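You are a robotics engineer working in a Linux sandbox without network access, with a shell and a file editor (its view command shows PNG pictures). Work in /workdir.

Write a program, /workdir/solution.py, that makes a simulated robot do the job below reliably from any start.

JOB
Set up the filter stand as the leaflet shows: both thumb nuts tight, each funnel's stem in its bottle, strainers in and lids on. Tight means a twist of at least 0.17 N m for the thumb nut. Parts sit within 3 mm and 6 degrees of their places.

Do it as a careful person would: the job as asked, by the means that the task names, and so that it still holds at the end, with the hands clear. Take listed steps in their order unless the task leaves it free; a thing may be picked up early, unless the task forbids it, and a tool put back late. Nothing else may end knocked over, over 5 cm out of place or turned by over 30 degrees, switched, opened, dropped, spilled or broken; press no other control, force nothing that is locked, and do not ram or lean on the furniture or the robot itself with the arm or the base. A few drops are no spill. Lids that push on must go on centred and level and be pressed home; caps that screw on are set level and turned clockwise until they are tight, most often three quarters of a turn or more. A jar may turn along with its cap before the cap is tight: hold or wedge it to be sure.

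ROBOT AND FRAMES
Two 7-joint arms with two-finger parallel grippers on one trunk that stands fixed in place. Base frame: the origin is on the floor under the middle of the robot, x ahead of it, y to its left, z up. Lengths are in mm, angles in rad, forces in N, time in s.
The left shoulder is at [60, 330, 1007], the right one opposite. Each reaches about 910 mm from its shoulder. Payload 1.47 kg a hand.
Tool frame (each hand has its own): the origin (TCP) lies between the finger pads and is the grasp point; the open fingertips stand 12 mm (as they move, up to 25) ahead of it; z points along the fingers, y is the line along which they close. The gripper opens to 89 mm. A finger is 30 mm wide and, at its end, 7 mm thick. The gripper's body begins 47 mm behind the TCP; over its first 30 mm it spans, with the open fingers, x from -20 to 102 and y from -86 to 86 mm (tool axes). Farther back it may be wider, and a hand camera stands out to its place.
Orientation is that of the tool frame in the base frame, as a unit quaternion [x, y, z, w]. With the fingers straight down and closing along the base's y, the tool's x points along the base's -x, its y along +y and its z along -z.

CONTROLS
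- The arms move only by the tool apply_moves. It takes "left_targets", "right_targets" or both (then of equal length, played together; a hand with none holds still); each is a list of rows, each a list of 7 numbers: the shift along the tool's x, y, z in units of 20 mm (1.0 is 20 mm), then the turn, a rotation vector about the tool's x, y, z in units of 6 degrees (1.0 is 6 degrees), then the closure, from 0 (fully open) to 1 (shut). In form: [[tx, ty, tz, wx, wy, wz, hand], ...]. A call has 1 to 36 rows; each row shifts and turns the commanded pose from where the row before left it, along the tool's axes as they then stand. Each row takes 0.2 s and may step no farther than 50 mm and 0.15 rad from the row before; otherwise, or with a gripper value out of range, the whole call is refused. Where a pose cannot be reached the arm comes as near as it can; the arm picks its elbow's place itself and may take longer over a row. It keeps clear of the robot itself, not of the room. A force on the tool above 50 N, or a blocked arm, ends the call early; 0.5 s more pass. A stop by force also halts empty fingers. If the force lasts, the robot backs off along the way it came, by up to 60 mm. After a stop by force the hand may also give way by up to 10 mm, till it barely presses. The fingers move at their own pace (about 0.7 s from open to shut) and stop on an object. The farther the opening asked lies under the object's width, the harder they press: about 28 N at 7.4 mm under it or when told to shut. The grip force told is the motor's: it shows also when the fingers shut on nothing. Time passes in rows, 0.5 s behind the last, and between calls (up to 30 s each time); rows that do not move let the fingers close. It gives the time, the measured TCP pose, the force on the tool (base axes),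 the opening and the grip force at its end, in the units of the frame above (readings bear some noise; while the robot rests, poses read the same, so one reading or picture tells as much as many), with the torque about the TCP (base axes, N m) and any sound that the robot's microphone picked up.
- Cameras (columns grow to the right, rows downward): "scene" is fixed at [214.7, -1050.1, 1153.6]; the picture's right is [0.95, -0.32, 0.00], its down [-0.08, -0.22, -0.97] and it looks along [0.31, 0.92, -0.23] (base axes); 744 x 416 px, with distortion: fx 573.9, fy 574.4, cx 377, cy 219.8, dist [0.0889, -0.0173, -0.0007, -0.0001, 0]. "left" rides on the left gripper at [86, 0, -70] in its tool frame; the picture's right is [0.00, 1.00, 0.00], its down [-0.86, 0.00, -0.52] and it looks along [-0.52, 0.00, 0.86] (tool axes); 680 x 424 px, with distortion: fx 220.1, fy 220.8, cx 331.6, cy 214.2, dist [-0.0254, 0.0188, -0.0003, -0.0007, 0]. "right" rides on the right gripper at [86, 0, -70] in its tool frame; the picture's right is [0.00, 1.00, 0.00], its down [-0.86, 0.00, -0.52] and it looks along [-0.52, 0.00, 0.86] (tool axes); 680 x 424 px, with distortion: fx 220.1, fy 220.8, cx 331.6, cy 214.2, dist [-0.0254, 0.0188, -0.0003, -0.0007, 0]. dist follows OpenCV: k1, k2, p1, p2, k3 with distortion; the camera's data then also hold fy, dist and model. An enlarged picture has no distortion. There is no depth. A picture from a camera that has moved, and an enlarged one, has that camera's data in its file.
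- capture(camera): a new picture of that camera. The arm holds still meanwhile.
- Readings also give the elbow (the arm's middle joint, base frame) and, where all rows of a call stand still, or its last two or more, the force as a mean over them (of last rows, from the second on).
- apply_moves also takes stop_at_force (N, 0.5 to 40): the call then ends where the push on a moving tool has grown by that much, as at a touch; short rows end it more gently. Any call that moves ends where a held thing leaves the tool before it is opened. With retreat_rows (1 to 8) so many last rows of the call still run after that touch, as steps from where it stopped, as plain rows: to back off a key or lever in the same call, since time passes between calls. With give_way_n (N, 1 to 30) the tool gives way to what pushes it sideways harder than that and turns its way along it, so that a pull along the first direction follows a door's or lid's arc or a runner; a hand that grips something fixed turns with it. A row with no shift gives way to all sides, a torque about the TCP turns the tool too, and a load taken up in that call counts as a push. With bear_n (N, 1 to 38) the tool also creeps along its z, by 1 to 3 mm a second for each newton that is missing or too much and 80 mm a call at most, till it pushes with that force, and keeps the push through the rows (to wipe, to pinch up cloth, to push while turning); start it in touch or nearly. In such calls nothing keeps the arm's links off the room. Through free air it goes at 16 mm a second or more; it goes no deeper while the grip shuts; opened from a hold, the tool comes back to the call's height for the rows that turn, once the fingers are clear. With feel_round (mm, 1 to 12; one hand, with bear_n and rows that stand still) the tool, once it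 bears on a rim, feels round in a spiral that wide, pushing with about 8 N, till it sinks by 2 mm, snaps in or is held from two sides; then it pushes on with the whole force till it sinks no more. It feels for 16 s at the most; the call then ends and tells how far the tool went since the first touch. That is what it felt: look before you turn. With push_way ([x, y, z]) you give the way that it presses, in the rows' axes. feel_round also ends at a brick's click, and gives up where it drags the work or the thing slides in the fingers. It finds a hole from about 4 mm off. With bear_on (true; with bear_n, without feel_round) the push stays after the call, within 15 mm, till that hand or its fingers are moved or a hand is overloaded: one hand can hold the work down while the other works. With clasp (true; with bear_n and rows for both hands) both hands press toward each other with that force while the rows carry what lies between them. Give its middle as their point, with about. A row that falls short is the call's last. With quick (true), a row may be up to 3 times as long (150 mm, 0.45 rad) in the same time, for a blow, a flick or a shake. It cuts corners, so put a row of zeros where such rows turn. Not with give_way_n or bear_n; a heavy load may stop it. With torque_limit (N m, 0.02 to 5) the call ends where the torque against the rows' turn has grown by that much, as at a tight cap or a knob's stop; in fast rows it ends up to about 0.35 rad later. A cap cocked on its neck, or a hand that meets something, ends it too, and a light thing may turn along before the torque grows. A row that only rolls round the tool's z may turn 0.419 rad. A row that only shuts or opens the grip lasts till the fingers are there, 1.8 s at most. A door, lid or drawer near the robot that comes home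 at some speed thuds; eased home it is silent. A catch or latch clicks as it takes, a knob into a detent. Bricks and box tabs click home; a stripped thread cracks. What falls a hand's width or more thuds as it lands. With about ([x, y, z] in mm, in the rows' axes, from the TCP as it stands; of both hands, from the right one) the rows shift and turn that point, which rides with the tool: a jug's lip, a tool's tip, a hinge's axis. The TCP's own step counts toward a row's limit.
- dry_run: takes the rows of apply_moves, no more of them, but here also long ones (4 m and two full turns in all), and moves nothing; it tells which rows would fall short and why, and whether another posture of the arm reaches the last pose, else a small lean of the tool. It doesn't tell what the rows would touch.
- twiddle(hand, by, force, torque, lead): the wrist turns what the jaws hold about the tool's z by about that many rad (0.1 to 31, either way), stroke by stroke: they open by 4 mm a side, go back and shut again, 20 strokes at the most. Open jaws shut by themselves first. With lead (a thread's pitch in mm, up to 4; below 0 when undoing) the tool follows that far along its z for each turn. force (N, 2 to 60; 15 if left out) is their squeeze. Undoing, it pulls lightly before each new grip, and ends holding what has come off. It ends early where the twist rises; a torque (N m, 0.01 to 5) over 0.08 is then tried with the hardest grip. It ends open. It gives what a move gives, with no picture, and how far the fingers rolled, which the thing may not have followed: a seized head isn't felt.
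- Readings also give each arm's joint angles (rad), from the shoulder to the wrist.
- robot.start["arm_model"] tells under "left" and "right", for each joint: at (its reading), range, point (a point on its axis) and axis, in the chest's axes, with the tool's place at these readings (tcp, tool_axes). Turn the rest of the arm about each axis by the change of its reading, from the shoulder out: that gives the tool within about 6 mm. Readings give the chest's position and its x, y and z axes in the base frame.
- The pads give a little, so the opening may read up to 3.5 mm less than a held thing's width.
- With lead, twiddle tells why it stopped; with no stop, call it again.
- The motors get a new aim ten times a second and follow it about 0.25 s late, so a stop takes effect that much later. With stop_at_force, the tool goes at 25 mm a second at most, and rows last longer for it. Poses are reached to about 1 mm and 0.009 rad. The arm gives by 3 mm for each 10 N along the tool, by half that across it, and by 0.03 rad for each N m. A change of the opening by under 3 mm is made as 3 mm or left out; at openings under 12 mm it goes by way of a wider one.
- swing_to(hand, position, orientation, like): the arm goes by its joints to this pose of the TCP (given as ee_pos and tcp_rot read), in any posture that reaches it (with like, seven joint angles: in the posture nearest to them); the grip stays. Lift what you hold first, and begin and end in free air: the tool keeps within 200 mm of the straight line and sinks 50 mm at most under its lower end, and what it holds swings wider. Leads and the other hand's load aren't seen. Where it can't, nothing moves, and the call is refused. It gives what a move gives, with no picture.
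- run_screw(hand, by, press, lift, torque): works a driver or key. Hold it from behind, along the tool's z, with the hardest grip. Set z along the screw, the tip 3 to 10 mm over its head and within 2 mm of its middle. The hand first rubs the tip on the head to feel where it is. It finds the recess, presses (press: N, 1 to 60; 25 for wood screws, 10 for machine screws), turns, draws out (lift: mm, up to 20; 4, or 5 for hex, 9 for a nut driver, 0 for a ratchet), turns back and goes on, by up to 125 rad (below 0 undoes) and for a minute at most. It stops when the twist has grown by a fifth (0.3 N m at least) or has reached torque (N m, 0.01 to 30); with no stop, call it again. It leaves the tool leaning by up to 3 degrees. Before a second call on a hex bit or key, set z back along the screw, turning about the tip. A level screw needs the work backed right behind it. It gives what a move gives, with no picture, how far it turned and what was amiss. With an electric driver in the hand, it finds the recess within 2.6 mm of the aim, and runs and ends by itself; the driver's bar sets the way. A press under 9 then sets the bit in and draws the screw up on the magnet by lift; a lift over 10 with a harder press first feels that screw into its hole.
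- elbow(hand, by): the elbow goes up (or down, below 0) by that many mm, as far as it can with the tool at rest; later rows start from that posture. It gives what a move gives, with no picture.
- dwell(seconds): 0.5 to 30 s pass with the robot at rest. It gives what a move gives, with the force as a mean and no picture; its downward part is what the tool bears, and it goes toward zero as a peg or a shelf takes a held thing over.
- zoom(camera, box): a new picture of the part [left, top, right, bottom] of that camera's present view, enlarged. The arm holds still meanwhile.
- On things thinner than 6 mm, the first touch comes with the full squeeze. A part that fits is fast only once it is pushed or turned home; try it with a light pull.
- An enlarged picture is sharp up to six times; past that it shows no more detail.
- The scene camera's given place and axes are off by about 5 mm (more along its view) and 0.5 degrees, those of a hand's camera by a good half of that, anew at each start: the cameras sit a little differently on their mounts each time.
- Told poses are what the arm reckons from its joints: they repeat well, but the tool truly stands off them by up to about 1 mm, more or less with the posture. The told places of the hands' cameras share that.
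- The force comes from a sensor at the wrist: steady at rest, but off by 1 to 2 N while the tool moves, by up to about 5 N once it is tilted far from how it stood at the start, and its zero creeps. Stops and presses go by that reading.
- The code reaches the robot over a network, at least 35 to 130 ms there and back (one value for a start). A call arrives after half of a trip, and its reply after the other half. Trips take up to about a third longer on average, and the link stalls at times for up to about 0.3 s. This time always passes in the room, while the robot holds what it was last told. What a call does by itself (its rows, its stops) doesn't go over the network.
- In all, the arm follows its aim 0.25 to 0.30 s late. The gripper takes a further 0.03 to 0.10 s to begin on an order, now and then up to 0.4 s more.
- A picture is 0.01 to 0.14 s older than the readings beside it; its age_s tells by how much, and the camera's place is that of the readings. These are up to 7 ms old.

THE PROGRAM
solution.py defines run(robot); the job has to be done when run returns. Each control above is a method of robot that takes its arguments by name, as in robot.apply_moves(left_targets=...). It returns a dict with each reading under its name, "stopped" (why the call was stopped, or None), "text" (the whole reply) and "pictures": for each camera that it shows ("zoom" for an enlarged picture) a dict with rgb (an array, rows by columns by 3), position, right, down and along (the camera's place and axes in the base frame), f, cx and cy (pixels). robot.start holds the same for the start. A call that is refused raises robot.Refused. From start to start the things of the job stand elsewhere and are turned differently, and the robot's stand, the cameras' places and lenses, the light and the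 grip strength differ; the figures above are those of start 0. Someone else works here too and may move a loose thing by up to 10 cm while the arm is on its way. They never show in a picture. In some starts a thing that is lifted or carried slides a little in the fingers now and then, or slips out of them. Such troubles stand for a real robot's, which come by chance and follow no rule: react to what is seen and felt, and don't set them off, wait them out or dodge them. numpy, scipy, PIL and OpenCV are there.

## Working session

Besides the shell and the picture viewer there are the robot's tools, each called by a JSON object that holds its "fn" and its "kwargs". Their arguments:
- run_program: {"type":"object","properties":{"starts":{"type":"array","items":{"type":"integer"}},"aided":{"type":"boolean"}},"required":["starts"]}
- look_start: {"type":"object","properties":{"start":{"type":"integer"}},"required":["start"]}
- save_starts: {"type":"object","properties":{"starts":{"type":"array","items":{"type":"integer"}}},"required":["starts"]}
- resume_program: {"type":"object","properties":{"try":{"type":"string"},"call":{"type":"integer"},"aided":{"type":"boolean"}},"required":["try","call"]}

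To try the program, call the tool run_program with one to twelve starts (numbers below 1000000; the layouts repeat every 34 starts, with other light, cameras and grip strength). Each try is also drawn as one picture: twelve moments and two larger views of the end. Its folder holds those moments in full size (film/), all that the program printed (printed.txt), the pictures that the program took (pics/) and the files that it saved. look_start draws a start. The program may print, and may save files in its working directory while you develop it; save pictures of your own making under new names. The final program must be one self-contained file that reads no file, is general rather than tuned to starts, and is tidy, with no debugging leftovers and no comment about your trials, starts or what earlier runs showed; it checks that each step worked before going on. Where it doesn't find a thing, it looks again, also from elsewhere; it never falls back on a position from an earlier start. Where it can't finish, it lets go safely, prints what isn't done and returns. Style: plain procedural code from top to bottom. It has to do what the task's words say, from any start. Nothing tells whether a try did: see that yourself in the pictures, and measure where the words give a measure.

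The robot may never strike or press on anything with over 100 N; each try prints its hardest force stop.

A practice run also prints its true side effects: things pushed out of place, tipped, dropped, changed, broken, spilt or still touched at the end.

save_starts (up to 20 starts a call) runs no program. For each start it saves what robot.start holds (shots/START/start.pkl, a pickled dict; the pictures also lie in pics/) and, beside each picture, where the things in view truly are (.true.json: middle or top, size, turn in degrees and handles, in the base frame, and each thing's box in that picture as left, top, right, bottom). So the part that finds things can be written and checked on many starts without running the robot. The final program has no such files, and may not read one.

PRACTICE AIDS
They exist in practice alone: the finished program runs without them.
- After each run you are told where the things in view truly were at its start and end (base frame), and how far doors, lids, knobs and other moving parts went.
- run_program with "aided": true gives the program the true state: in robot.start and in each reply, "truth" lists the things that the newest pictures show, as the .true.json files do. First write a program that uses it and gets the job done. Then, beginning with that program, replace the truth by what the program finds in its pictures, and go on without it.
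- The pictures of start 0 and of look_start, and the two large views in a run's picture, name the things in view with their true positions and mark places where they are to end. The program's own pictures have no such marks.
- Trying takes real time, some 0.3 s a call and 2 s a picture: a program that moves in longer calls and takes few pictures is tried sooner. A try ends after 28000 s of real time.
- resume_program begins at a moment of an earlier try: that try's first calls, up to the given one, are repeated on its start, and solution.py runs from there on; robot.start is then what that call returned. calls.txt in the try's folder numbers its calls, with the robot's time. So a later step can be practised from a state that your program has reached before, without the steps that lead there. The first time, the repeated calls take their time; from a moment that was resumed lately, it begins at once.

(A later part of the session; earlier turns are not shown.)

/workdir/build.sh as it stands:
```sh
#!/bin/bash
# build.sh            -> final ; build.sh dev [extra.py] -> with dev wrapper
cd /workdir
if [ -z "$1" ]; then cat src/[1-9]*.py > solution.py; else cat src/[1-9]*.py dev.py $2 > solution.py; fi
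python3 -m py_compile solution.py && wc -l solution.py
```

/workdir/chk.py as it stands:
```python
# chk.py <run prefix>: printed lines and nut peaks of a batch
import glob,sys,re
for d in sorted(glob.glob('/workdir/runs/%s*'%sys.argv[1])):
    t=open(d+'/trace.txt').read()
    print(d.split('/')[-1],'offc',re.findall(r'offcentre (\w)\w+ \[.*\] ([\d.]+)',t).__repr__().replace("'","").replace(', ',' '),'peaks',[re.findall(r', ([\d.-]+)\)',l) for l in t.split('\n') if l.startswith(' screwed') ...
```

```bash
cd /workdir; python3 chk.py 066; for s in 214 210 187; do grep '^ depth' runs/066_start$s/trace.txt | tail -6 | tr '\n' ' '; echo; done; grep -v '^   #' runs/066_start187/trace.txt | sed -n '/===== funnel/,/===== strainer/p' | cut -c1-170 | head -70
```

```text
066_start173 offc [(f 0.9) (f 0.5) (s 0.3) (s 0.3) (l 0.7) (l 0.3)] peaks []
066_start187 offc [(f 0.5) (f 0.8) (s 0.5) (s 0.8) (l 0.6) (l 0.6)] peaks []
066_start201 offc [(f 0.4) (f 0.6) (s 0.4) (s 0.3) (l 0.2) (l 0.6)] peaks []
066_start210 offc [(f 0.6) (f 0.1) (s 0.3) (s 0.5) (l 0.5) (l 0.5)] peaks []
066_start214 offc [(f 0.6) (f 1.7) (f 0.6) (s 0.6) (s 0.3) (l 0.8) (l 1.6) (l 0.7)] peaks []
066_start222 offc [(f 0.5) (f 1.3) (s 0.5) (s 1.0) (l 1.2) (l 0.4)] peaks []
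 depth [ 0.8  -0.33  0.56]  depth [ 1.1  -1.02  0.44]  depth [ 0.25 -0.2   1.15]  depth [ 0.49 -0.45 -0.48]  depth [ 1.1  -1.14  0.04]  depth [ 1.32 -0.84  0.55] 
 depth [1.95 0.26 0.61]  depth [ 2.16 -1.23  0.85]  depth [ 0.77 -0.49  0.38]  depth [1.75 0.48 0.94]  depth [ 0.54 -0.33 -0.41]  depth [ 0.76 -0.17 -0.09] 
 depth [0.75 0.1  0.86]  depth [ 0.68 -0.2   0.68]  depth [1.27 0.69 0.64]  depth [ 0.94 -0.16 -0.21]  depth [ 0.37 -0.03 -0.83]  depth [ 0.14 -0.7  -0.26] 
===== funnel -1 @193 real 240 cpu 30 rss 313
 grip left w 54 tilt 24 along 0 head -15 -59 from [692.94 407.87 740.  ] r[0. 0. 0.] rest None 1.8s
  fit122 @199 seen_loose funnel [691.42 406.82 740.  ] r[0. 0. 0.] d [-1.5 -1.1  0. ] s 0.08 w 0.06
  fit123 @199 seen_loose funnel [690.28 416.03 739.  ] r[ 2.8  -5.84 -0.01] d [-2.7  8.2 -1. ] s 0.09 w 0.07
!! With a funnel: the funnel is not where it was seen.
== search @201 funnel [692.94 407.87 740.  ] r[0. 0. 0.]
  match124 @207 funnel [693. 408.] s 0.09 (array([646., 431., 757.]), 70) 2s
  fit125 @215 find funnel [510.8  118.74 740.  ] r[0. 0. 0.] d [-2.2  2.7  0. ] s 0.06 w 0.05
  fit126 @215 find funnel [608.82 413.35 740.  ] r[0. 0. 0.] d [-0.2  0.3  0. ] s 0.07 w 0.06
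  fit127 @215 find funnel [346.46 432.02 740.  ] r[0. 0. 0.] d [-0.   2.5  0. ] s 0.10 w 0.06
  fit128 @209 find funnel [889.88 140.4  740.  ] r[0. 0. 0.] d [ 0.4 -1.1  0. ] s 0.08 w 0.06
  fit129 @214 find funnel [629.48 112.92 740.  ] r[0. 0. 0.] d [-3.5 -0.1  0. ] s 0.08 w 0.07
  match130 @221 funnel [440. 125.] s 0.10 (array([488.,  82., 757.]), 70) 1s
  match131 @227 funnel [584. 452.] s 0.26 (array([564., 432., 757.]), 71) 1s
  match132 @227 funnel [564. 432.] s 0.28 (array([564., 432., 757.]), 70) 2s
!! found funnel [564. 432. 757.] lean 70
 grip left w 54 tilt 48 along 0 head -8 -59 from [526.13 436.89 743.63] r[ 4.75 70.12 -6.76] rest None 2.1s
  fit133 @232 seen_loose funnel [525.18 437.63 743.63] r[ 4.83 70.11 -6.87] d [-1.   0.7  0. ] s 0.53 w 0.40
  fit134 @232 seen_loose funnel [525.55 437.47 744.42] r[ 4.8  70.37 -6.78] d [-0.6  0.6  0.8] s 0.57 w 0.44
  fit135 @235 seen_loose funnel [524.58 437.24 743.63] r[ 4.5  70.13 -6.4 ] d [-0.6 -0.4  0. ] s 0.32 w 0.26
  fit136 @235 seen_loose funnel [525.64 437.7  744.82] r[ 4.85 70.44 -6.85] d [0.5 0.1 1.2] s 0.50 w 0.39
  fit137 @241 look_in_hand funnel [651.04  14.04 931.32] r[  1.22   1.53 -58.44] d [-0.7 -0.2 -0.5] s 0.51 w 0.42
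  fit138 @241 look_in_hand funnel [651.23  14.2  931.31] r[  1.41   1.47 -58.9 ] d [-0.5 -0.  -0.5] s 0.51 w 0.42
  fit139 @241 look_in_hand funnel [651.21  14.2  931.31] r[  1.4    1.48 -58.9 ] d [-0.5 -0.   9.5] s 0.51 w 0.42
  fit140 @241 look_in_hand funnel [642.72  21.64 921.97] r[  4.96  11.31 -58.46] d [-9.   7.4 10.1] s 0.26 w 0.20
 inhand [0.52 1.43 1.58] [ 0.77 -1.13 -0.  ]
  fit141 @242 look_at_seat bridge [668.93   2.05 892.8 ] r[  0.     0.   105.52] d [-0.1 -0.2  0.3] s 0.61 w 0.45
  fit142 @242 look_at_seat bridge [668.93   2.05 892.8 ] r[  0.     0.   105.51] d [-0.1 -0.2  0.3] s 0.61 w 0.45
 depth [0.75 0.1  0.86]
  fit143 @253 look_at_bridge bridge [668.83   2.39 893.45] r[  0.     0.   105.64] d [-0.1  0.3  0.6] s 0.52 w 0.44
  fit144 @253 look_at_bridge bridge [668.83   2.39 893.44] r[  0.     0.   105.64] d [-0.1  0.3  0.6] s 0.52 w 0.44
  fit145 @254 look_back funnel [678.49 -31.8  837.45] r[  0.    0.  -58.5] d [-0.   0.5  0. ] s 0.55 w 0.45
  fit146 @254 look_back funnel [678.64 -31.57 837.54] r[  0.22  -0.02 -58.5 ] d [0.1 0.7 0.1] s 0.55 w 0.45
 offcentre funnel [-0.04  0.48  0.  ] 0.5
===== funnel 1 @254 real 307 cpu 44 rss 313
 grip left w 54 tilt 16 along 0 head -10 -74 from [528.23 415.3  740.  ] r[0. 0. 0.] rest None 1.7s
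  fit147 @260 seen_loose funnel [531.46 415.25 740.  ] r[0. 0. 0.] d [ 3.2 -0.1  0. ] s 0.08 w 0.07
  fit148 @260 seen_loose funnel [525.77 399.3  742.14] r[-6.49  5.47  0.21] d [ -2.5 -16.    2.1] s 0.08 w 0.06
!! With a funnel: the funnel is not where it was seen.
== search @262 funnel [528.23 415.3  740.  ] r[0. 0. 0.]
  match149 @268 funnel [528. 415.] s 0.44 (array([556., 442., 757.]), 70) 2s
  match150 @268 funnel [556. 442.] s 0.44 (array([556., 442., 757.]), 70) 2s
!! found funnel [556. 442. 757.] lean 70
 grip left w 54 tilt 56 along 0 head -133 -74 from [582.1  470.09 742.83] r[  79.43   34.39 -112.71] rest None 1.2s
  fit151 @270 seen_loose funnel [584.64 473.47 742.83] r[  79.46   34.36 -112.75] d [2.5 3.4 0. ] s 0.40 w 0.32
  fit152 @270 seen_loose funnel [583.96 472.75 744.55] r[  79.74   34.5  -112.56] d [1.9 2.7 1.7] s 0.53 w 0.41
  fit153 @273 seen_loose funnel [584.15 472.98 744.55] r[  79.74   34.5  -112.56] d [0.2 0.2 0. ] s 0.54 w 0.44
  fit154 @273 seen_loose funnel [583.96 472.97 745.02] r[  79.96   34.7  -112.36] d [0.  0.2 0.5] s 0.56 w 0.44
  fit155 @282 look_in_hand funnel [643.17  91.63 931.92] r[ -0.17  -0.29 -74.1 ] d [-1.1 -1.2 -0.3] s 0.55 w 0.44
  fit156 @282 look_in_hand funnel [643.15  91.64 931.92] r[ -0.17  -0.26 -73.95] d [-1.2 -1.1 -0.3] s 0.55 w 0.44
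  fit157 @282 look_in_hand funnel [643.13  91.63 931.91] r[ -0.19  -0.26 -73.94] d [-1.2 -1.2  9.7] s 0.55 w 0.44
  fit158 @282 look_in_hand funnel [643.14  91.65 931.9 ] r[ -0.17  -0.25 -73.92] d [-1.2 -1.1 19.6] s 0.55 w 0.44
 inhand [0.26 1.35 1.  ] [-0.09 -0.12 -0.  ]
  fit159 @283 look_at_seat bridge [669.06   2.12 893.01] r[  0.     0.   105.56] d [ 0.2 -0.3 -0.4] s 0.50 w 0.40
  fit160 @283 look_at_seat bridge [669.06   2.12 893.01] r[  0.     0.   105.55] d [ 0.2 -0.3 -0.4] s 0.50 w 0.40
 depth [ 0.68 -0.2   0.68]
  fit161 @291 look_at_bridge bridge [669.51   1.64 892.45] r[  0.     0.   105.67] d [ 0.5 -0.5 -0.6] s 0.64 w 0.52
  fit162 @291 look_at_bridge bridge [669.52   1.63 892.44] r[  0.     0.   105.67] d [ 0.5 -0.5 -0.6] s 0.64 w 0.52
  fit163 @292 look_back funnel [659.62  37.07 836.45] r[  0.     0.   -74.61] d [-0.2  0.8  0. ] s 0.49 w 0.41
  fit164 @292 look_back funnel [659.73  37.47 837.14] r[  0.3    0.08 -74.61] d [-0.1  1.2  0.7] s 0.53 w 0.43
 offcentre funnel [-0.17  0.77  0.  ] 0.8
===== strainer -1 @292 real 352 cpu 53 rss 313
```

```bash
cd /workdir; ./build.sh; python3 lint.py; cp solution.py final_a.py; md5sum solution.py
```

```text
1993 solution.py
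419fa91190f19d5323508563aae469e5  solution.py
```

{"fn": "run_program", "kwargs": {"starts": [223,224,225,226,227,228]}}

```text
start 223: the program ran to its end; ended at 1230 s after 709 calls; force stops 0; side effects: none; picture: runs/067_start223/film.png
truly, at the start (base frame, mm): filter stand base middle [618.0, -95.0, 752.0], turned 161.0 degrees; funnel bridge middle [421.0, -52.0, 756.0], turned -101.0 degrees; square post middle [688.0, -229.0, 831.0], turned -56.0 degrees; catch bottle middle [403.0, -232.0, 786.0], turned 134.0 degrees; plastic funnel middle [510.0, 382.0, 781.0], turned 17.0 degrees; cone strainer middle [428.0, 114.0, 765.0], turned -111.0 degrees; strainer lid middle [465.0, 241.0, 754.0], turned -83.0 degrees; square post middle [721.0, -279.0, 831.0], turned -56.0 degrees; catch bottle middle [525.0, -329.0, 786.0], turned -36.0 degrees; plastic funnel middle [802.0, 292.0, 781.0], turned -71.0 degrees; cone strainer middle [539.0, 44.0, 765.0], turned 5.0 degrees; strainer lid middle [729.0, 63.0, 754.0], turned -108.0 degrees; thumb nut middle [649.0, -256.0, 772.0], turned -56.0 degrees; thumb nut middle [682.0, -306.0, 772.0], turned -56.0 degrees; funnel rack middle [610.0, 200.0, 779.0], turned -90.0 degrees; bridge rest middle [421.0, -52.0, 745.0], turned -101.0 degrees
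truly, at the end (base frame, mm): filter stand base middle [618.0, -95.0, 752.0], turned 161.0 degrees; funnel bridge middle [618.0, -94.0, 899.0], turned 161.0 degrees; square post middle [701.0, -124.0, 831.0], turned 161.0 degrees; catch bottle middle [585.0, -83.0, 804.0], turned -161.0 degrees; plastic funnel middle [584.0, -82.0, 878.0], turned -4.0 degrees; cone strainer middle [585.0, -82.0, 904.0], turned -137.0 degrees; strainer lid middle [585.0, -83.0, 938.0], turned -116.0 degrees; square post middle [535.0, -66.0, 831.0], turned -112.0 degrees; catch bottle middle [654.0, -106.0, 804.0], turned -6.0 degrees; plastic funnel middle [652.0, -106.0, 878.0], turned 179.0 degrees; cone strainer middle [652.0, -105.0, 904.0], turned -45.0 degrees; strainer lid middle [652.0, -106.0, 938.0], turned -172.0 degrees; thumb nut middle [701.0, -124.0, 911.0], turned -12.0 degrees; thumb nut middle [535.0, -66.0, 911.0], turned -1.0 degrees; tube connector middle [457.0, -491.0, 746.0], turned 180.0 degrees; tube connector middle [420.0, -513.0, 746.0], turned 180.0 degrees
With a bridge: the bridge is out of the fingers.
With a funnel: the funnel is not where it was seen.
The filter stand is set up.

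start 224: the program ran to its end; ended at 1054 s after 660 calls; force stops 0; side effects: none; picture: runs/067_start224/film.png
truly, at the start (base frame, mm): filter stand base middle [608.0, 107.0, 752.0], turned -93.0 degrees; funnel bridge middle [428.0, 98.0, 756.0], turned 87.0 degrees; square post middle [718.0, -102.0, 831.0], turned -111.0 degrees; catch bottle middle [519.0, -151.0, 786.0], turned 166.0 degrees; plastic funnel middle [757.0, 426.0, 781.0], turned -118.0 degrees; cone strainer middle [414.0, 462.0, 765.0], turned -101.0 degrees; strainer lid middle [471.0, 378.0, 754.0], turned -120.0 degrees; square post middle [696.0, -159.0, 831.0], turned -111.0 degrees; catch bottle middle [648.0, -277.0, 786.0], turned 12.0 degrees; plastic funnel middle [721.0, 146.0, 781.0], turned -41.0 degrees; cone strainer middle [577.0, 325.0, 803.0], turned -86.0 degrees; strainer lid middle [479.0, 267.0, 754.0], turned -9.0 degrees; thumb nut middle [674.0, -86.0, 772.0], turned -111.0 degrees; thumb nut middle [652.0, -142.0, 772.0], turned -111.0 degrees; bridge rest middle [446.0, 92.0, 745.0], turned -90.0 degrees; funnel rack middle [614.0, 368.0, 779.0], turned -86.0 degrees
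truly, at the end (base frame, mm): filter stand base middle [608.0, 107.0, 752.0], turned -93.0 degrees; funnel bridge middle [609.0, 108.0, 899.0], turned 87.0 degrees; square post middle [613.0, 195.0, 831.0], turned -3.0 degrees; catch bottle middle [611.0, 143.0, 804.0], turned -162.0 degrees; plastic funnel middle [607.0, 72.0, 878.0], turned 132.0 degrees; cone strainer middle [607.0, 72.0, 904.0], turned 177.0 degrees; strainer lid middle [608.0, 71.0, 938.0], turned -103.0 degrees; square post middle [603.0, 19.0, 831.0], turned -5.0 degrees; catch bottle middle [607.0, 72.0, 804.0], turned 93.0 degrees; plastic funnel middle [611.0, 143.0, 878.0], turned -114.0 degrees; cone strainer middle [611.0, 143.0, 904.0], turned -129.0 degrees; strainer lid middle [612.0, 144.0, 938.0], turned -6.0 degrees; thumb nut middle [613.0, 195.0, 911.0], turned -42.0 degrees; thumb nut middle [603.0, 19.0, 911.0], turned -59.0 degrees; tube connector middle [420.0, -363.0, 746.0], turned 180.0 degrees; amber feed bottle middle [625.0, -435.0, 795.0], turned -90.0 degrees
The filter stand is set up.

start 225: the program ran to its end; ended at 1084 s after 655 calls; force stops 0; side effects: none; picture: runs/067_start225/film.png
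truly, at the start (base frame, mm): filter stand base middle [666.0, -60.0, 752.0], turned -38.0 degrees; funnel bridge middle [494.0, -5.0, 756.0], turned -84.0 degrees; square post middle [714.0, -251.0, 831.0], turned -103.0 degrees; catch bottle middle [514.0, -250.0, 786.0], turned -88.0 degrees; plastic funnel middle [730.0, 317.0, 791.0], turned -80.0 degrees; cone strainer middle [637.0, 427.0, 765.0], turned -74.0 degrees; strainer lid middle [496.0, 250.0, 754.0], turned 101.0 degrees; square post middle [700.0, -309.0, 831.0], turned -103.0 degrees; catch bottle middle [498.0, -169.0, 786.0], turned -104.0 degrees; plastic funnel middle [473.0, 406.0, 781.0], turned -163.0 degrees; cone strainer middle [607.0, 94.0, 765.0], turned -98.0 degrees; strainer lid middle [707.0, 100.0, 754.0], turned 147.0 degrees; thumb nut middle [668.0, -240.0, 772.0], turned -103.0 degrees; thumb nut middle [654.0, -299.0, 772.0], turned -103.0 degrees; dosing pump middle [668.0, -700.0, 778.0], turned -90.0 degrees; bridge rest middle [494.0, -5.0, 745.0], turned -84.0 degrees
truly, at the end (base frame, mm): filter stand base middle [666.0, -60.0, 752.0], turned -38.0 degrees; funnel bridge middle [666.0, -60.0, 899.0], turned 142.0 degrees; square post middle [735.0, -115.0, 831.0], turned -129.0 degrees; catch bottle middle [639.0, -37.0, 804.0], turned -116.0 degrees; plastic funnel middle [693.0, -82.0, 878.0], turned -113.0 degrees; cone strainer middle [638.0, -37.0, 904.0], turned -83.0 degrees; strainer lid middle [638.0, -38.0, 938.0], turned 113.0 degrees; square post middle [597.0, -6.0, 831.0], turned -130.0 degrees; catch bottle middle [695.0, -82.0, 804.0], turned -176.0 degrees; plastic funnel middle [637.0, -38.0, 878.0], turned 149.0 degrees; cone strainer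 middle [693.0, -81.0, 904.0], turned -42.0 degrees; strainer lid middle [694.0, -82.0, 938.0], turned 103.0 degrees; thumb nut middle [735.0, -115.0, 911.0], turned -72.0 degrees; thumb nut middle [597.0, -6.0, 911.0], turned -59.0 degrees; tube connector middle [470.0, -463.0, 746.0], turned 180.0 degrees; tube connector middle [507.0, -441.0, 746.0], turned 180.0 degrees
With a strainer: the strainer is not where it was seen.
The filter stand is set up.

start 226: the program ran to its end; ended at 1024 s after 632 calls; force stops 0; side effects: none; picture: runs/067_start226/film.png
truly, at the start (base frame, mm): filter stand base middle [648.0, -103.0, 752.0], turned 0.0 degrees; funnel bridge middle [425.0, -6.0, 756.0], turned -95.0 degrees; square post middle [644.0, -239.0, 831.0], turned -118.0 degrees; catch bottle middle [585.0, 83.0, 786.0], turned 164.0 degrees; plastic funnel middle [425.0, 269.0, 781.0], turned 98.0 degrees; cone strainer middle [822.0, 293.0, 765.0], turned -80.0 degrees; strainer lid middle [494.0, 450.0, 754.0], turned 126.0 degrees; square post middle [616.0, -292.0, 831.0], turned -118.0 degrees; catch bottle middle [442.0, -182.0, 786.0], turned -21.0 degrees; plastic funnel middle [718.0, 37.0, 781.0], turned 74.0 degrees; cone strainer middle [542.0, 192.0, 803.0], turned -91.0 degrees; strainer lid middle [407.0, 148.0, 754.0], turned -174.0 degrees; thumb nut middle [603.0, -217.0, 772.0], turned -118.0 degrees; thumb nut middle [575.0, -270.0, 772.0], turned -118.0 degrees; funnel rack middle [583.0, 232.0, 779.0], turned -91.0 degrees; bridge rest middle [425.0, -6.0, 745.0], turned -95.0 degrees
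truly, at the end (base frame, mm): filter stand base middle [648.0, -103.0, 752.0], turned 0.0 degrees; funnel bridge middle [647.0, -103.0, 899.0], turned -180.0 degrees; square post middle [736.0, -103.0, 831.0], turned 0.0 degrees; catch bottle middle [685.0, -102.0, 804.0], turned 109.0 degrees; plastic funnel middle [612.0, -103.0, 878.0], turned 63.0 degrees; cone strainer middle [612.0, -103.0, 904.0], turned -105.0 degrees; strainer lid middle [612.0, -103.0, 938.0], turned 82.0 degrees; square post middle [560.0, -103.0, 831.0], turned -92.0 degrees; catch bottle middle [613.0, -103.0, 804.0], turned -120.0 degrees; plastic funnel middle [684.0, -102.0, 878.0], turned 74.0 degrees; cone strainer middle [683.0, -102.0, 904.0], turned -120.0 degrees; strainer lid middle [684.0, -102.0, 938.0], turned 141.0 degrees; thumb nut middle [736.0, -103.0, 911.0], turned -98.0 degrees; thumb nut middle [560.0, -103.0, 911.0], turned -68.0 degrees; tube connector middle [420.0, -463.0, 746.0], turned 180.0 degrees; tube connector middle [457.0, -441.0, 746.0], turned 180.0 degrees
The filter stand is set up.

start 227: the program ran to its end; ended at 1069 s after 678 calls; force stops 0; side effects: none; picture: runs/067_start227/film.png
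truly, at the start (base frame, mm): filter stand base middle [552.0, -13.0, 752.0], turned -89.0 degrees; funnel bridge middle [403.0, -43.0, 755.0], turned -100.0 degrees; square post middle [629.0, -211.0, 831.0], turned -62.0 degrees; catch bottle middle [415.0, -240.0, 786.0], turned 20.0 degrees; plastic funnel middle [604.0, 279.0, 791.0], turned -90.0 degrees; cone strainer middle [480.0, 410.0, 765.0], turned 40.0 degrees; strainer lid middle [396.0, 364.0, 754.0], turned -94.0 degrees; square post middle [657.0, -264.0, 831.0], turned -62.0 degrees; catch bottle middle [503.0, -175.0, 786.0], turned -93.0 degrees; plastic funnel middle [687.0, 125.0, 781.0], turned 3.0 degrees; cone strainer middle [672.0, 43.0, 765.0], turned 57.0 degrees; strainer lid middle [386.0, 175.0, 754.0], turned -174.0 degrees; thumb nut middle [588.0, -232.0, 772.0], turned -62.0 degrees; thumb nut middle [615.0, -286.0, 772.0], turned -62.0 degrees; funnel rack middle [564.0, 238.0, 779.0], turned -90.0 degrees; bridge rest middle [400.0, 0.0, 745.0], turned -90.0 degrees
truly, at the end (base frame, mm): filter stand base middle [552.0, -13.0, 752.0], turned -89.0 degrees; funnel bridge middle [552.0, -13.0, 899.0], turned -89.0 degrees; square post middle [553.0, -101.0, 831.0], turned -90.0 degrees; catch bottle middle [552.0, 24.0, 804.0], turned 50.0 degrees; plastic funnel middle [551.0, 23.0, 878.0], turned -173.0 degrees; cone strainer middle [552.0, 23.0, 904.0], turned -50.0 degrees; strainer lid middle [552.0, 23.0, 938.0], turned -136.0 degrees; square post middle [551.0, 75.0, 831.0], turned -1.0 degrees; catch bottle middle [553.0, -49.0, 804.0], turned -53.0 degrees; plastic funnel middle [552.0, -49.0, 878.0], turned -32.0 degrees; cone strainer middle [552.0, -49.0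, 904.0], turned 73.0 degrees; strainer lid middle [552.0, -49.0, 938.0], turned 133.0 degrees; thumb nut middle [553.0, -101.0, 911.0], turned -5.0 degrees; thumb nut middle [551.0, 75.0, 911.0], turned 11.0 degrees; citrus feed bottle middle [575.0, -455.0, 795.0], turned -90.0 degrees; tube connector middle [444.0, -459.0, 746.0], turned 180.0 degrees
With a bridge: the bridge is out of the fingers.
The filter stand is set up.

start 228: the program ran to its end; ended at 1097 s after 633 calls; force stops 0; side effects: none; picture: runs/067_start228/film.png
truly, at the start (base frame, mm): filter stand base middle [665.0, 46.0, 752.0], turned 6.0 degrees; funnel bridge middle [475.0, 123.0, 755.0], turned -73.0 degrees; square post middle [775.0, -138.0, 831.0], turned -100.0 degrees; catch bottle middle [524.0, -105.0, 786.0], turned -92.0 degrees; plastic funnel middle [547.0, 538.0, 781.0], turned 159.0 degrees; cone strainer middle [809.0, 380.0, 765.0], turned 74.0 degrees; strainer lid middle [465.0, 313.0, 754.0], turned 121.0 degrees; square post middle [765.0, -197.0, 831.0], turned -100.0 degrees; catch bottle middle [554.0, -237.0, 786.0], turned -38.0 degrees; plastic funnel middle [709.0, 501.0, 781.0], turned -125.0 degrees; cone strainer middle [623.0, 188.0, 765.0], turned -175.0 degrees; strainer lid middle [744.0, 222.0, 754.0], turned -167.0 degrees; thumb nut middle [729.0, -130.0, 772.0], turned -100.0 degrees; thumb nut middle [719.0, -189.0, 772.0], turned -100.0 degrees; funnel rack middle [660.0, 350.0, 779.0], turned -90.0 degrees; bridge rest middle [500.0, 100.0, 745.0], turned -90.0 degrees
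truly, at the end (base frame, mm): filter stand base middle [665.0, 46.0, 752.0], turned 6.0 degrees; funnel bridge middle [666.0, 46.0, 899.0], turned 7.0 degrees; square post middle [752.0, 56.0, 831.0], turned -84.0 degrees; catch bottle middle [701.0, 49.0, 804.0], turned -68.0 degrees; plastic funnel middle [629.0, 41.0, 878.0], turned -134.0 degrees; cone strainer middle [630.0, 42.0, 904.0], turned 51.0 degrees; strainer lid middle [630.0, 41.0, 938.0], turned 164.0 degrees; square post middle [578.0, 36.0, 831.0], turned -86.0 degrees; catch bottle middle [630.0, 43.0, 804.0], turned -46.0 degrees; plastic funnel middle [701.0, 50.0, 878.0], turned 133.0 degrees; cone strainer middle [701.0, 50.0, 904.0], turned -132.0 degrees; strainer lid middle [702.0, 49.0, 938.0], turned 106.0 degrees; thumb nut middle [752.0, 56.0, 911.0], turned -81.0 degrees; thumb nut middle [578.0, 36.0, 911.0], turned -57.0 degrees; tube connector middle [470.0, -363.0, 746.0], turned 180.0 degrees; tube connector middle [507.0, -341.0, 746.0], turned 180.0 degrees
The filter stand is set up.
```

```bash
cd /workdir; ls runs/067_start223 runs/067_start223/film; sed -n '300,303p' runs/067_start223/calls.txt | cut -c1-400; cat t40.py | head -30
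```

```text
runs/067_start223:
calls.txt
film
film.png
pics
printed.txt
solution.py

runs/067_start223/film:
00_0s.png
01_37s.png
02_89s.png
03_150s.png
04_210s.png
05_294s.png
06_408s.png
07_565s.png
08_736s.png
09_909s.png
10_1066s.png
11_1230s.png
300 530.2 s apply_moves
301 531.5 s apply_moves
302 534.7 s apply_moves
303 536.0 s apply_moves
import sys,re,glob
for run in sys.argv[1:]:
  for f in sorted(glob.glob('runs/%s*/trace.txt'%run)):
    print(f.split('/')[1], *[l.strip() for l in open(f) if l.startswith(' screwed')],sep='\n   ')
```

View /workdir/runs/067_start223/film.png

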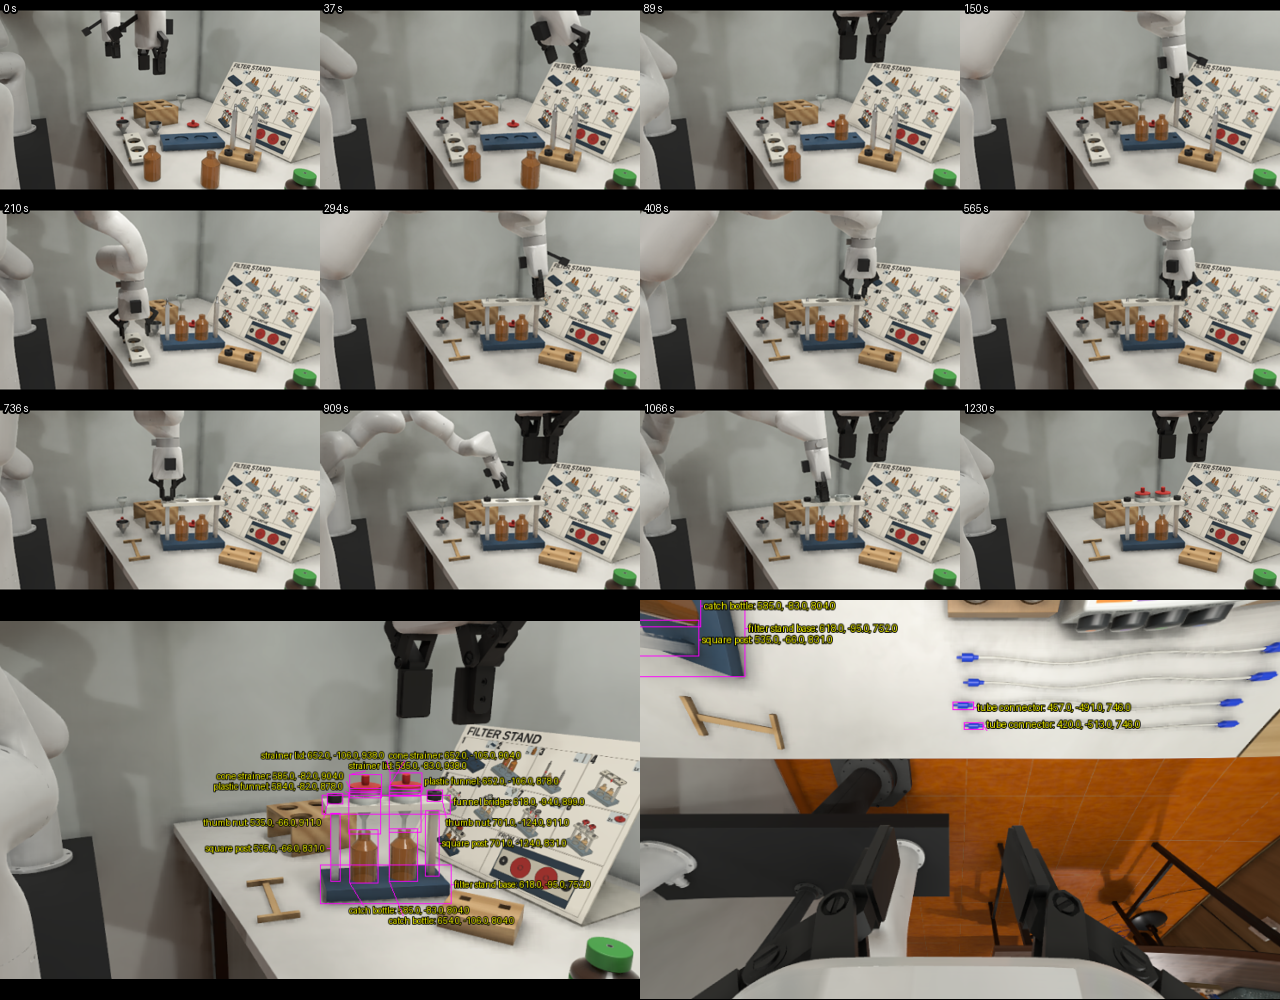

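{"fn": "run_program", "kwargs": {"starts": [230,231,232,233,234,235]}}

```text
start 230: the program ran to its end; ended at 1062 s after 623 calls; force stops 0; side effects: none; picture: runs/068_start230/film.png
truly, at the start (base frame, mm): filter stand base middle [581.0, 2.0, 752.0], turned -92.0 degrees; funnel bridge middle [413.0, -2.0, 756.0], turned -94.0 degrees; square post middle [665.0, -212.0, 831.0], turned -105.0 degrees; catch bottle middle [467.0, -222.0, 786.0], turned -49.0 degrees; plastic funnel middle [598.0, 426.0, 781.0], turned -10.0 degrees; cone strainer middle [532.0, 317.0, 765.0], turned -176.0 degrees; strainer lid middle [413.0, 244.0, 754.0], turned 167.0 degrees; square post middle [649.0, -270.0, 831.0], turned -105.0 degrees; catch bottle middle [741.0, -91.0, 786.0], turned 120.0 degrees; plastic funnel middle [715.0, 171.0, 791.0], turned -92.0 degrees; cone strainer middle [723.0, 41.0, 765.0], turned -96.0 degrees; strainer lid middle [738.0, 388.0, 754.0], turned -78.0 degrees; thumb nut middle [619.0, -200.0, 772.0], turned -105.0 degrees; thumb nut middle [604.0, -258.0, 772.0], turned -105.0 degrees; funnel rack middle [676.0, 212.0, 779.0], turned -92.0 degrees; tube connector middle [457.0, -391.0, 746.0], turned 180.0 degrees
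truly, at the end (base frame, mm): filter stand base middle [581.0, 2.0, 752.0], turned -92.0 degrees; funnel bridge middle [581.0, 2.0, 899.0], turned -91.0 degrees; square post middle [584.0, 90.0, 831.0], turned -93.0 degrees; catch bottle middle [580.0, -34.0, 804.0], turned 5.0 degrees; plastic funnel middle [580.0, -34.0, 878.0], turned -136.0 degrees; cone strainer middle [580.0, -34.0, 904.0], turned 148.0 degrees; strainer lid middle [583.0, 38.0, 938.0], turned 135.0 degrees; square post middle [579.0, -86.0, 831.0], turned -3.0 degrees; catch bottle middle [583.0, 38.0, 804.0], turned 154.0 degrees; plastic funnel middle [583.0, 38.0, 878.0], turned -169.0 degrees; cone strainer middle [582.0, 37.0, 904.0], turned -84.0 degrees; strainer lid middle [581.0, -35.0, 938.0], turned -137.0 degrees; thumb nut middle [584.0, 89.0, 911.0], turned -47.0 degrees; thumb nut middle [579.0, -86.0, 911.0], turned -62.0 degrees; tube connector middle [420.0, -413.0, 746.0], turned 180.0 degrees; tube connector middle [457.0, -391.0, 746.0], turned 180.0 degrees
With a lid: the lid is not where it was seen.
The filter stand is set up.

start 231: the program ran to its end; ended at 1046 s after 624 calls; force stops 0; side effects: none; picture: runs/068_start231/film.png
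truly, at the start (base frame, mm): filter stand base middle [621.0, -96.0, 752.0], turned 2.0 degrees; funnel bridge middle [612.0, 17.0, 746.0], turned 0.0 degrees; square post middle [725.0, -230.0, 831.0], turned -98.0 degrees; catch bottle middle [423.0, -166.0, 786.0], turned 78.0 degrees; plastic funnel middle [576.0, 410.0, 781.0], turned 111.0 degrees; cone strainer middle [669.0, 363.0, 765.0], turned 88.0 degrees; strainer lid middle [403.0, 144.0, 754.0], turned -126.0 degrees; square post middle [716.0, -290.0, 831.0], turned -98.0 degrees; catch bottle middle [576.0, -249.0, 786.0], turned 143.0 degrees; plastic funnel middle [404.0, 234.0, 781.0], turned -90.0 degrees; cone strainer middle [532.0, 168.0, 803.0], turned -87.0 degrees; strainer lid middle [399.0, 411.0, 754.0], turned 178.0 degrees; thumb nut middle [678.0, -223.0, 772.0], turned -98.0 degrees; thumb nut middle [669.0, -283.0, 772.0], turned -98.0 degrees; funnel rack middle [570.0, 210.0, 779.0], turned -87.0 degrees; bridge rest middle [450.0, 0.0, 745.0], turned -90.0 degrees
truly, at the end (base frame, mm): filter stand base middle [621.0, -96.0, 752.0], turned 2.0 degrees; funnel bridge middle [620.0, -96.0, 899.0], turned 2.0 degrees; square post middle [708.0, -93.0, 831.0], turned -178.0 degrees; catch bottle middle [586.0, -97.0, 804.0], turned 91.0 degrees; plastic funnel middle [585.0, -97.0, 878.0], turned 138.0 degrees; cone strainer middle [586.0, -97.0, 904.0], turned -16.0 degrees; strainer lid middle [657.0, -94.0, 938.0], turned 156.0 degrees; square post middle [533.0, -98.0, 831.0], turned -91.0 degrees; catch bottle middle [658.0, -95.0, 804.0], turned 120.0 degrees; plastic funnel middle [656.0, -94.0, 878.0], turned -103.0 degrees; cone strainer middle [655.0, -94.0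, 904.0], turned -117.0 degrees; strainer lid middle [585.0, -97.0, 938.0], turned 116.0 degrees; thumb nut middle [708.0, -93.0, 911.0], turned -69.0 degrees; thumb nut middle [533.0, -98.0, 911.0], turned -36.0 degrees; tube connector middle [420.0, -463.0, 746.0], turned 180.0 degrees; tube connector middle [457.0, -441.0, 746.0], turned 180.0 degrees
The filter stand is set up.

start 232: the program ran to its end; ended at 1061 s after 646 calls; force stops 0; side effects: none; picture: runs/068_start232/film.png
truly, at the start (base frame, mm): filter stand base middle [613.0, 147.0, 752.0], turned -91.0 degrees; funnel bridge middle [484.0, 89.0, 756.0], turned -90.0 degrees; square post middle [626.0, -60.0, 831.0], turned -98.0 degrees; catch bottle middle [475.0, -163.0, 786.0], turned 34.0 degrees; plastic funnel middle [726.0, 198.0, 781.0], turned -93.0 degrees; cone strainer middle [701.0, 510.0, 765.0], turned 127.0 degrees; strainer lid middle [536.0, 402.0, 754.0], turned 177.0 degrees; square post middle [617.0, -120.0, 831.0], turned -98.0 degrees; catch bottle middle [482.0, -67.0, 786.0], turned 64.0 degrees; plastic funnel middle [786.0, 350.0, 781.0], turned 102.0 degrees; cone strainer middle [543.0, 479.0, 765.0], turned -104.0 degrees; strainer lid middle [504.0, 264.0, 754.0], turned -170.0 degrees; thumb nut middle [579.0, -54.0, 772.0], turned -98.0 degrees; thumb nut middle [571.0, -113.0, 772.0], turned -98.0 degrees; bridge rest middle [484.0, 89.0, 745.0], turned -90.0 degrees; post block middle [600.0, -87.0, 756.0], turned -98.0 degrees
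truly, at the end (base frame, mm): filter stand base middle [613.0, 147.0, 752.0], turned -91.0 degrees; funnel bridge middle [614.0, 147.0, 899.0], turned -91.0 degrees; square post middle [614.0, 235.0, 831.0], turned -1.0 degrees; catch bottle middle [613.0, 110.0, 804.0], turned -37.0 degrees; plastic funnel middle [614.0, 183.0, 878.0], turned -135.0 degrees; cone strainer middle [613.0, 111.0, 904.0], turned 148.0 degrees; strainer lid middle [615.0, 111.0, 938.0], turned 150.0 degrees; square post middle [612.0, 59.0, 831.0], turned -3.0 degrees; catch bottle middle [614.0, 183.0, 804.0], turned 123.0 degrees; plastic funnel middle [613.0, 110.0, 878.0], turned 14.0 degrees; cone strainer middle [614.0, 183.0, 904.0], turned -136.0 degrees; strainer lid middle [615.0, 182.0, 938.0], turned -121.0 degrees; thumb nut middle [614.0, 235.0, 911.0], turned -40.0 degrees; thumb nut middle [612.0, 59.0, 911.0], turned -55.0 degrees; tube connector middle [470.0, -363.0, 746.0], turned 180.0 degrees; tube connector middle [507.0, -341.0, 746.0], turned 180.0 degrees
The filter stand is set up.

start 233: the program ran to its end; ended at 1056 s after 657 calls; force stops 0; side effects: none; picture: runs/068_start233/film.png
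truly, at the start (base frame, mm): filter stand base middle [618.0, 83.0, 752.0], turned -153.0 degrees; funnel bridge middle [423.0, 42.0, 756.0], turned 71.0 degrees; square post middle [730.0, -77.0, 831.0], turned -90.0 degrees; catch bottle middle [587.0, -161.0, 786.0], turned 44.0 degrees; plastic funnel middle [474.0, 462.0, 781.0], turned -77.0 degrees; cone strainer middle [570.0, 340.0, 803.0], turned -90.0 degrees; strainer lid middle [795.0, 352.0, 754.0], turned 158.0 degrees; square post middle [730.0, -137.0, 831.0], turned -90.0 degrees; catch bottle middle [587.0, -251.0, 786.0], turned 141.0 degrees; plastic funnel middle [384.0, 241.0, 781.0], turned 136.0 degrees; cone strainer middle [574.0, 443.0, 765.0], turned -149.0 degrees; strainer lid middle [480.0, 296.0, 754.0], turned -59.0 degrees; thumb nut middle [683.0, -77.0, 772.0], turned -90.0 degrees; thumb nut middle [683.0, -137.0, 772.0], turned -90.0 degrees; funnel rack middle [610.0, 300.0, 779.0], turned -90.0 degrees; bridge rest middle [450.0, 50.0, 745.0], turned -90.0 degrees
truly, at the end (base frame, mm): filter stand base middle [618.0, 83.0, 752.0], turned -153.0 degrees; funnel bridge middle [618.0, 83.0, 899.0], turned -153.0 degrees; square post middle [697.0, 122.0, 831.0], turned -64.0 degrees; catch bottle middle [652.0, 99.0, 804.0], turned 96.0 degrees; plastic funnel middle [586.0, 67.0, 878.0], turned -24.0 degrees; cone strainer middle [651.0, 99.0, 904.0], turned -108.0 degrees; strainer lid middle [588.0, 65.0, 938.0], turned 138.0 degrees; square post middle [540.0, 44.0, 831.0], turned -65.0 degrees; catch bottle middle [587.0, 67.0, 804.0], turned 178.0 degrees; plastic funnel middle [651.0, 99.0, 878.0], turned 158.0 degrees; cone strainer middle [587.0, 66.0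, 904.0], turned 103.0 degrees; strainer lid middle [651.0, 98.0, 938.0], turned -96.0 degrees; thumb nut middle [697.0, 122.0, 911.0], turned -48.0 degrees; thumb nut middle [540.0, 44.0, 911.0], turned -52.0 degrees; tube connector middle [420.0, -413.0, 746.0], turned 180.0 degrees; tube connector middle [457.0, -391.0, 746.0], turned 180.0 degrees
The filter stand is set up.

start 234: the program ran to its end; ended at 1047 s after 634 calls; force stops 0; side effects: none; picture: runs/068_start234/film.png
truly, at the start (base frame, mm): filter stand base middle [630.0, 8.0, 752.0], turned -87.0 degrees; funnel bridge middle [493.0, 62.0, 755.0], turned -75.0 degrees; square post middle [751.0, -202.0, 831.0], turned -127.0 degrees; catch bottle middle [565.0, -300.0, 786.0], turned -55.0 degrees; plastic funnel middle [675.0, 420.0, 781.0], turned 170.0 degrees; cone strainer middle [631.0, 292.0, 803.0], turned -89.0 degrees; strainer lid middle [535.0, 259.0, 754.0], turned 27.0 degrees; square post middle [715.0, -250.0, 831.0], turned -127.0 degrees; catch bottle middle [590.0, -180.0, 786.0], turned 164.0 degrees; plastic funnel middle [764.0, 104.0, 781.0], turned -159.0 degrees; cone strainer middle [875.0, 232.0, 765.0], turned 68.0 degrees; strainer lid middle [445.0, 261.0, 754.0], turned 136.0 degrees; thumb nut middle [714.0, -174.0, 772.0], turned -127.0 degrees; thumb nut middle [677.0, -222.0, 772.0], turned -127.0 degrees; bridge rest middle [492.0, 17.0, 745.0], turned -93.0 degrees; funnel rack middle [672.0, 253.0, 779.0], turned -89.0 degrees
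truly, at the end (base frame, mm): filter stand base middle [630.0, 8.0, 752.0], turned -87.0 degrees; funnel bridge middle [629.0, 9.0, 899.0], turned -87.0 degrees; square post middle [634.0, -80.0, 831.0], turned -87.0 degrees; catch bottle middle [628.0, 44.0, 804.0], turned 57.0 degrees; plastic funnel middle [628.0, 44.0, 878.0], turned 83.0 degrees; cone strainer middle [632.0, -28.0, 904.0], turned -111.0 degrees; strainer lid middle [633.0, -28.0, 938.0], turned -25.0 degrees; square post middle [625.0, 96.0, 831.0], turned -89.0 degrees; catch bottle middle [632.0, -28.0, 804.0], turned 108.0 degrees; plastic funnel middle [631.0, -28.0, 878.0], turned 150.0 degrees; cone strainer middle [628.0, 44.0, 904.0], turned 34.0 degrees; strainer lid middle [628.0, 45.0, 938.0], turned 168.0 degrees; thumb nut middle [634.0, -80.0, 911.0], turned -97.0 degrees; thumb nut middle [625.0, 96.0, 911.0], turned -81.0 degrees; tube connector middle [470.0, -463.0, 746.0], turned 180.0 degrees; tube connector middle [507.0, -441.0, 746.0], turned 180.0 degrees
With a bottle: the bottle is not where it was seen.
The filter stand is set up.

start 235: the program ran to its end; ended at 1086 s after 617 calls; force stops 0; side effects: none; picture: runs/068_start235/film.png
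truly, at the start (base frame, mm): filter stand base middle [679.0, -25.0, 752.0], turned -11.0 degrees; funnel bridge middle [498.0, -53.0, 756.0], turned -86.0 degrees; square post middle [737.0, -240.0, 831.0], turned -71.0 degrees; catch bottle middle [473.0, -219.0, 786.0], turned 11.0 degrees; plastic funnel middle [716.0, 123.0, 781.0], turned 89.0 degrees; cone strainer middle [488.0, 272.0, 765.0], turned -114.0 degrees; strainer lid middle [640.0, 107.0, 754.0], turned -1.0 degrees; square post middle [757.0, -297.0, 831.0], turned -71.0 degrees; catch bottle middle [571.0, -348.0, 786.0], turned -47.0 degrees; plastic funnel middle [700.0, 210.0, 791.0], turned -90.0 degrees; cone strainer middle [809.0, 323.0, 765.0], turned 74.0 degrees; strainer lid middle [472.0, 108.0, 754.0], turned -21.0 degrees; thumb nut middle [693.0, -255.0, 772.0], turned -71.0 degrees; thumb nut middle [712.0, -312.0, 772.0], turned -71.0 degrees; funnel rack middle [660.0, 250.0, 779.0], turned -90.0 degrees; bridge rest middle [498.0, -53.0, 745.0], turned -86.0 degrees
truly, at the end (base frame, mm): filter stand base middle [679.0, -25.0, 752.0], turned -11.0 degrees; funnel bridge middle [678.0, -24.0, 899.0], turned 170.0 degrees; square post middle [765.0, -41.0, 831.0], turned -11.0 degrees; catch bottle middle [715.0, -31.0, 804.0], turned -25.0 degrees; plastic funnel middle [714.0, -31.0, 878.0], turned 154.0 degrees; cone strainer middle [643.0, -18.0, 904.0], turned -131.0 degrees; strainer lid middle [713.0, -31.0, 938.0], turned 0.0 degrees; square post middle [592.0, -8.0, 831.0], turned -102.0 degrees; catch bottle middle [644.0, -18.0, 804.0], turned -8.0 degrees; plastic funnel middle [644.0, -18.0, 878.0], turned -89.0 degrees; cone strainer middle [714.0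, -31.0, 904.0], turned 49.0 degrees; strainer lid middle [644.0, -18.0, 938.0], turned -57.0 degrees; thumb nut middle [765.0, -41.0, 911.0], turned -68.0 degrees; thumb nut middle [592.0, -8.0, 911.0], turned 7.0 degrees; tube connector middle [470.0, -463.0, 746.0], turned 180.0 degrees; tube connector middle [507.0, -441.0, 746.0], turned 180.0 degrees
The filter stand is set up.
```

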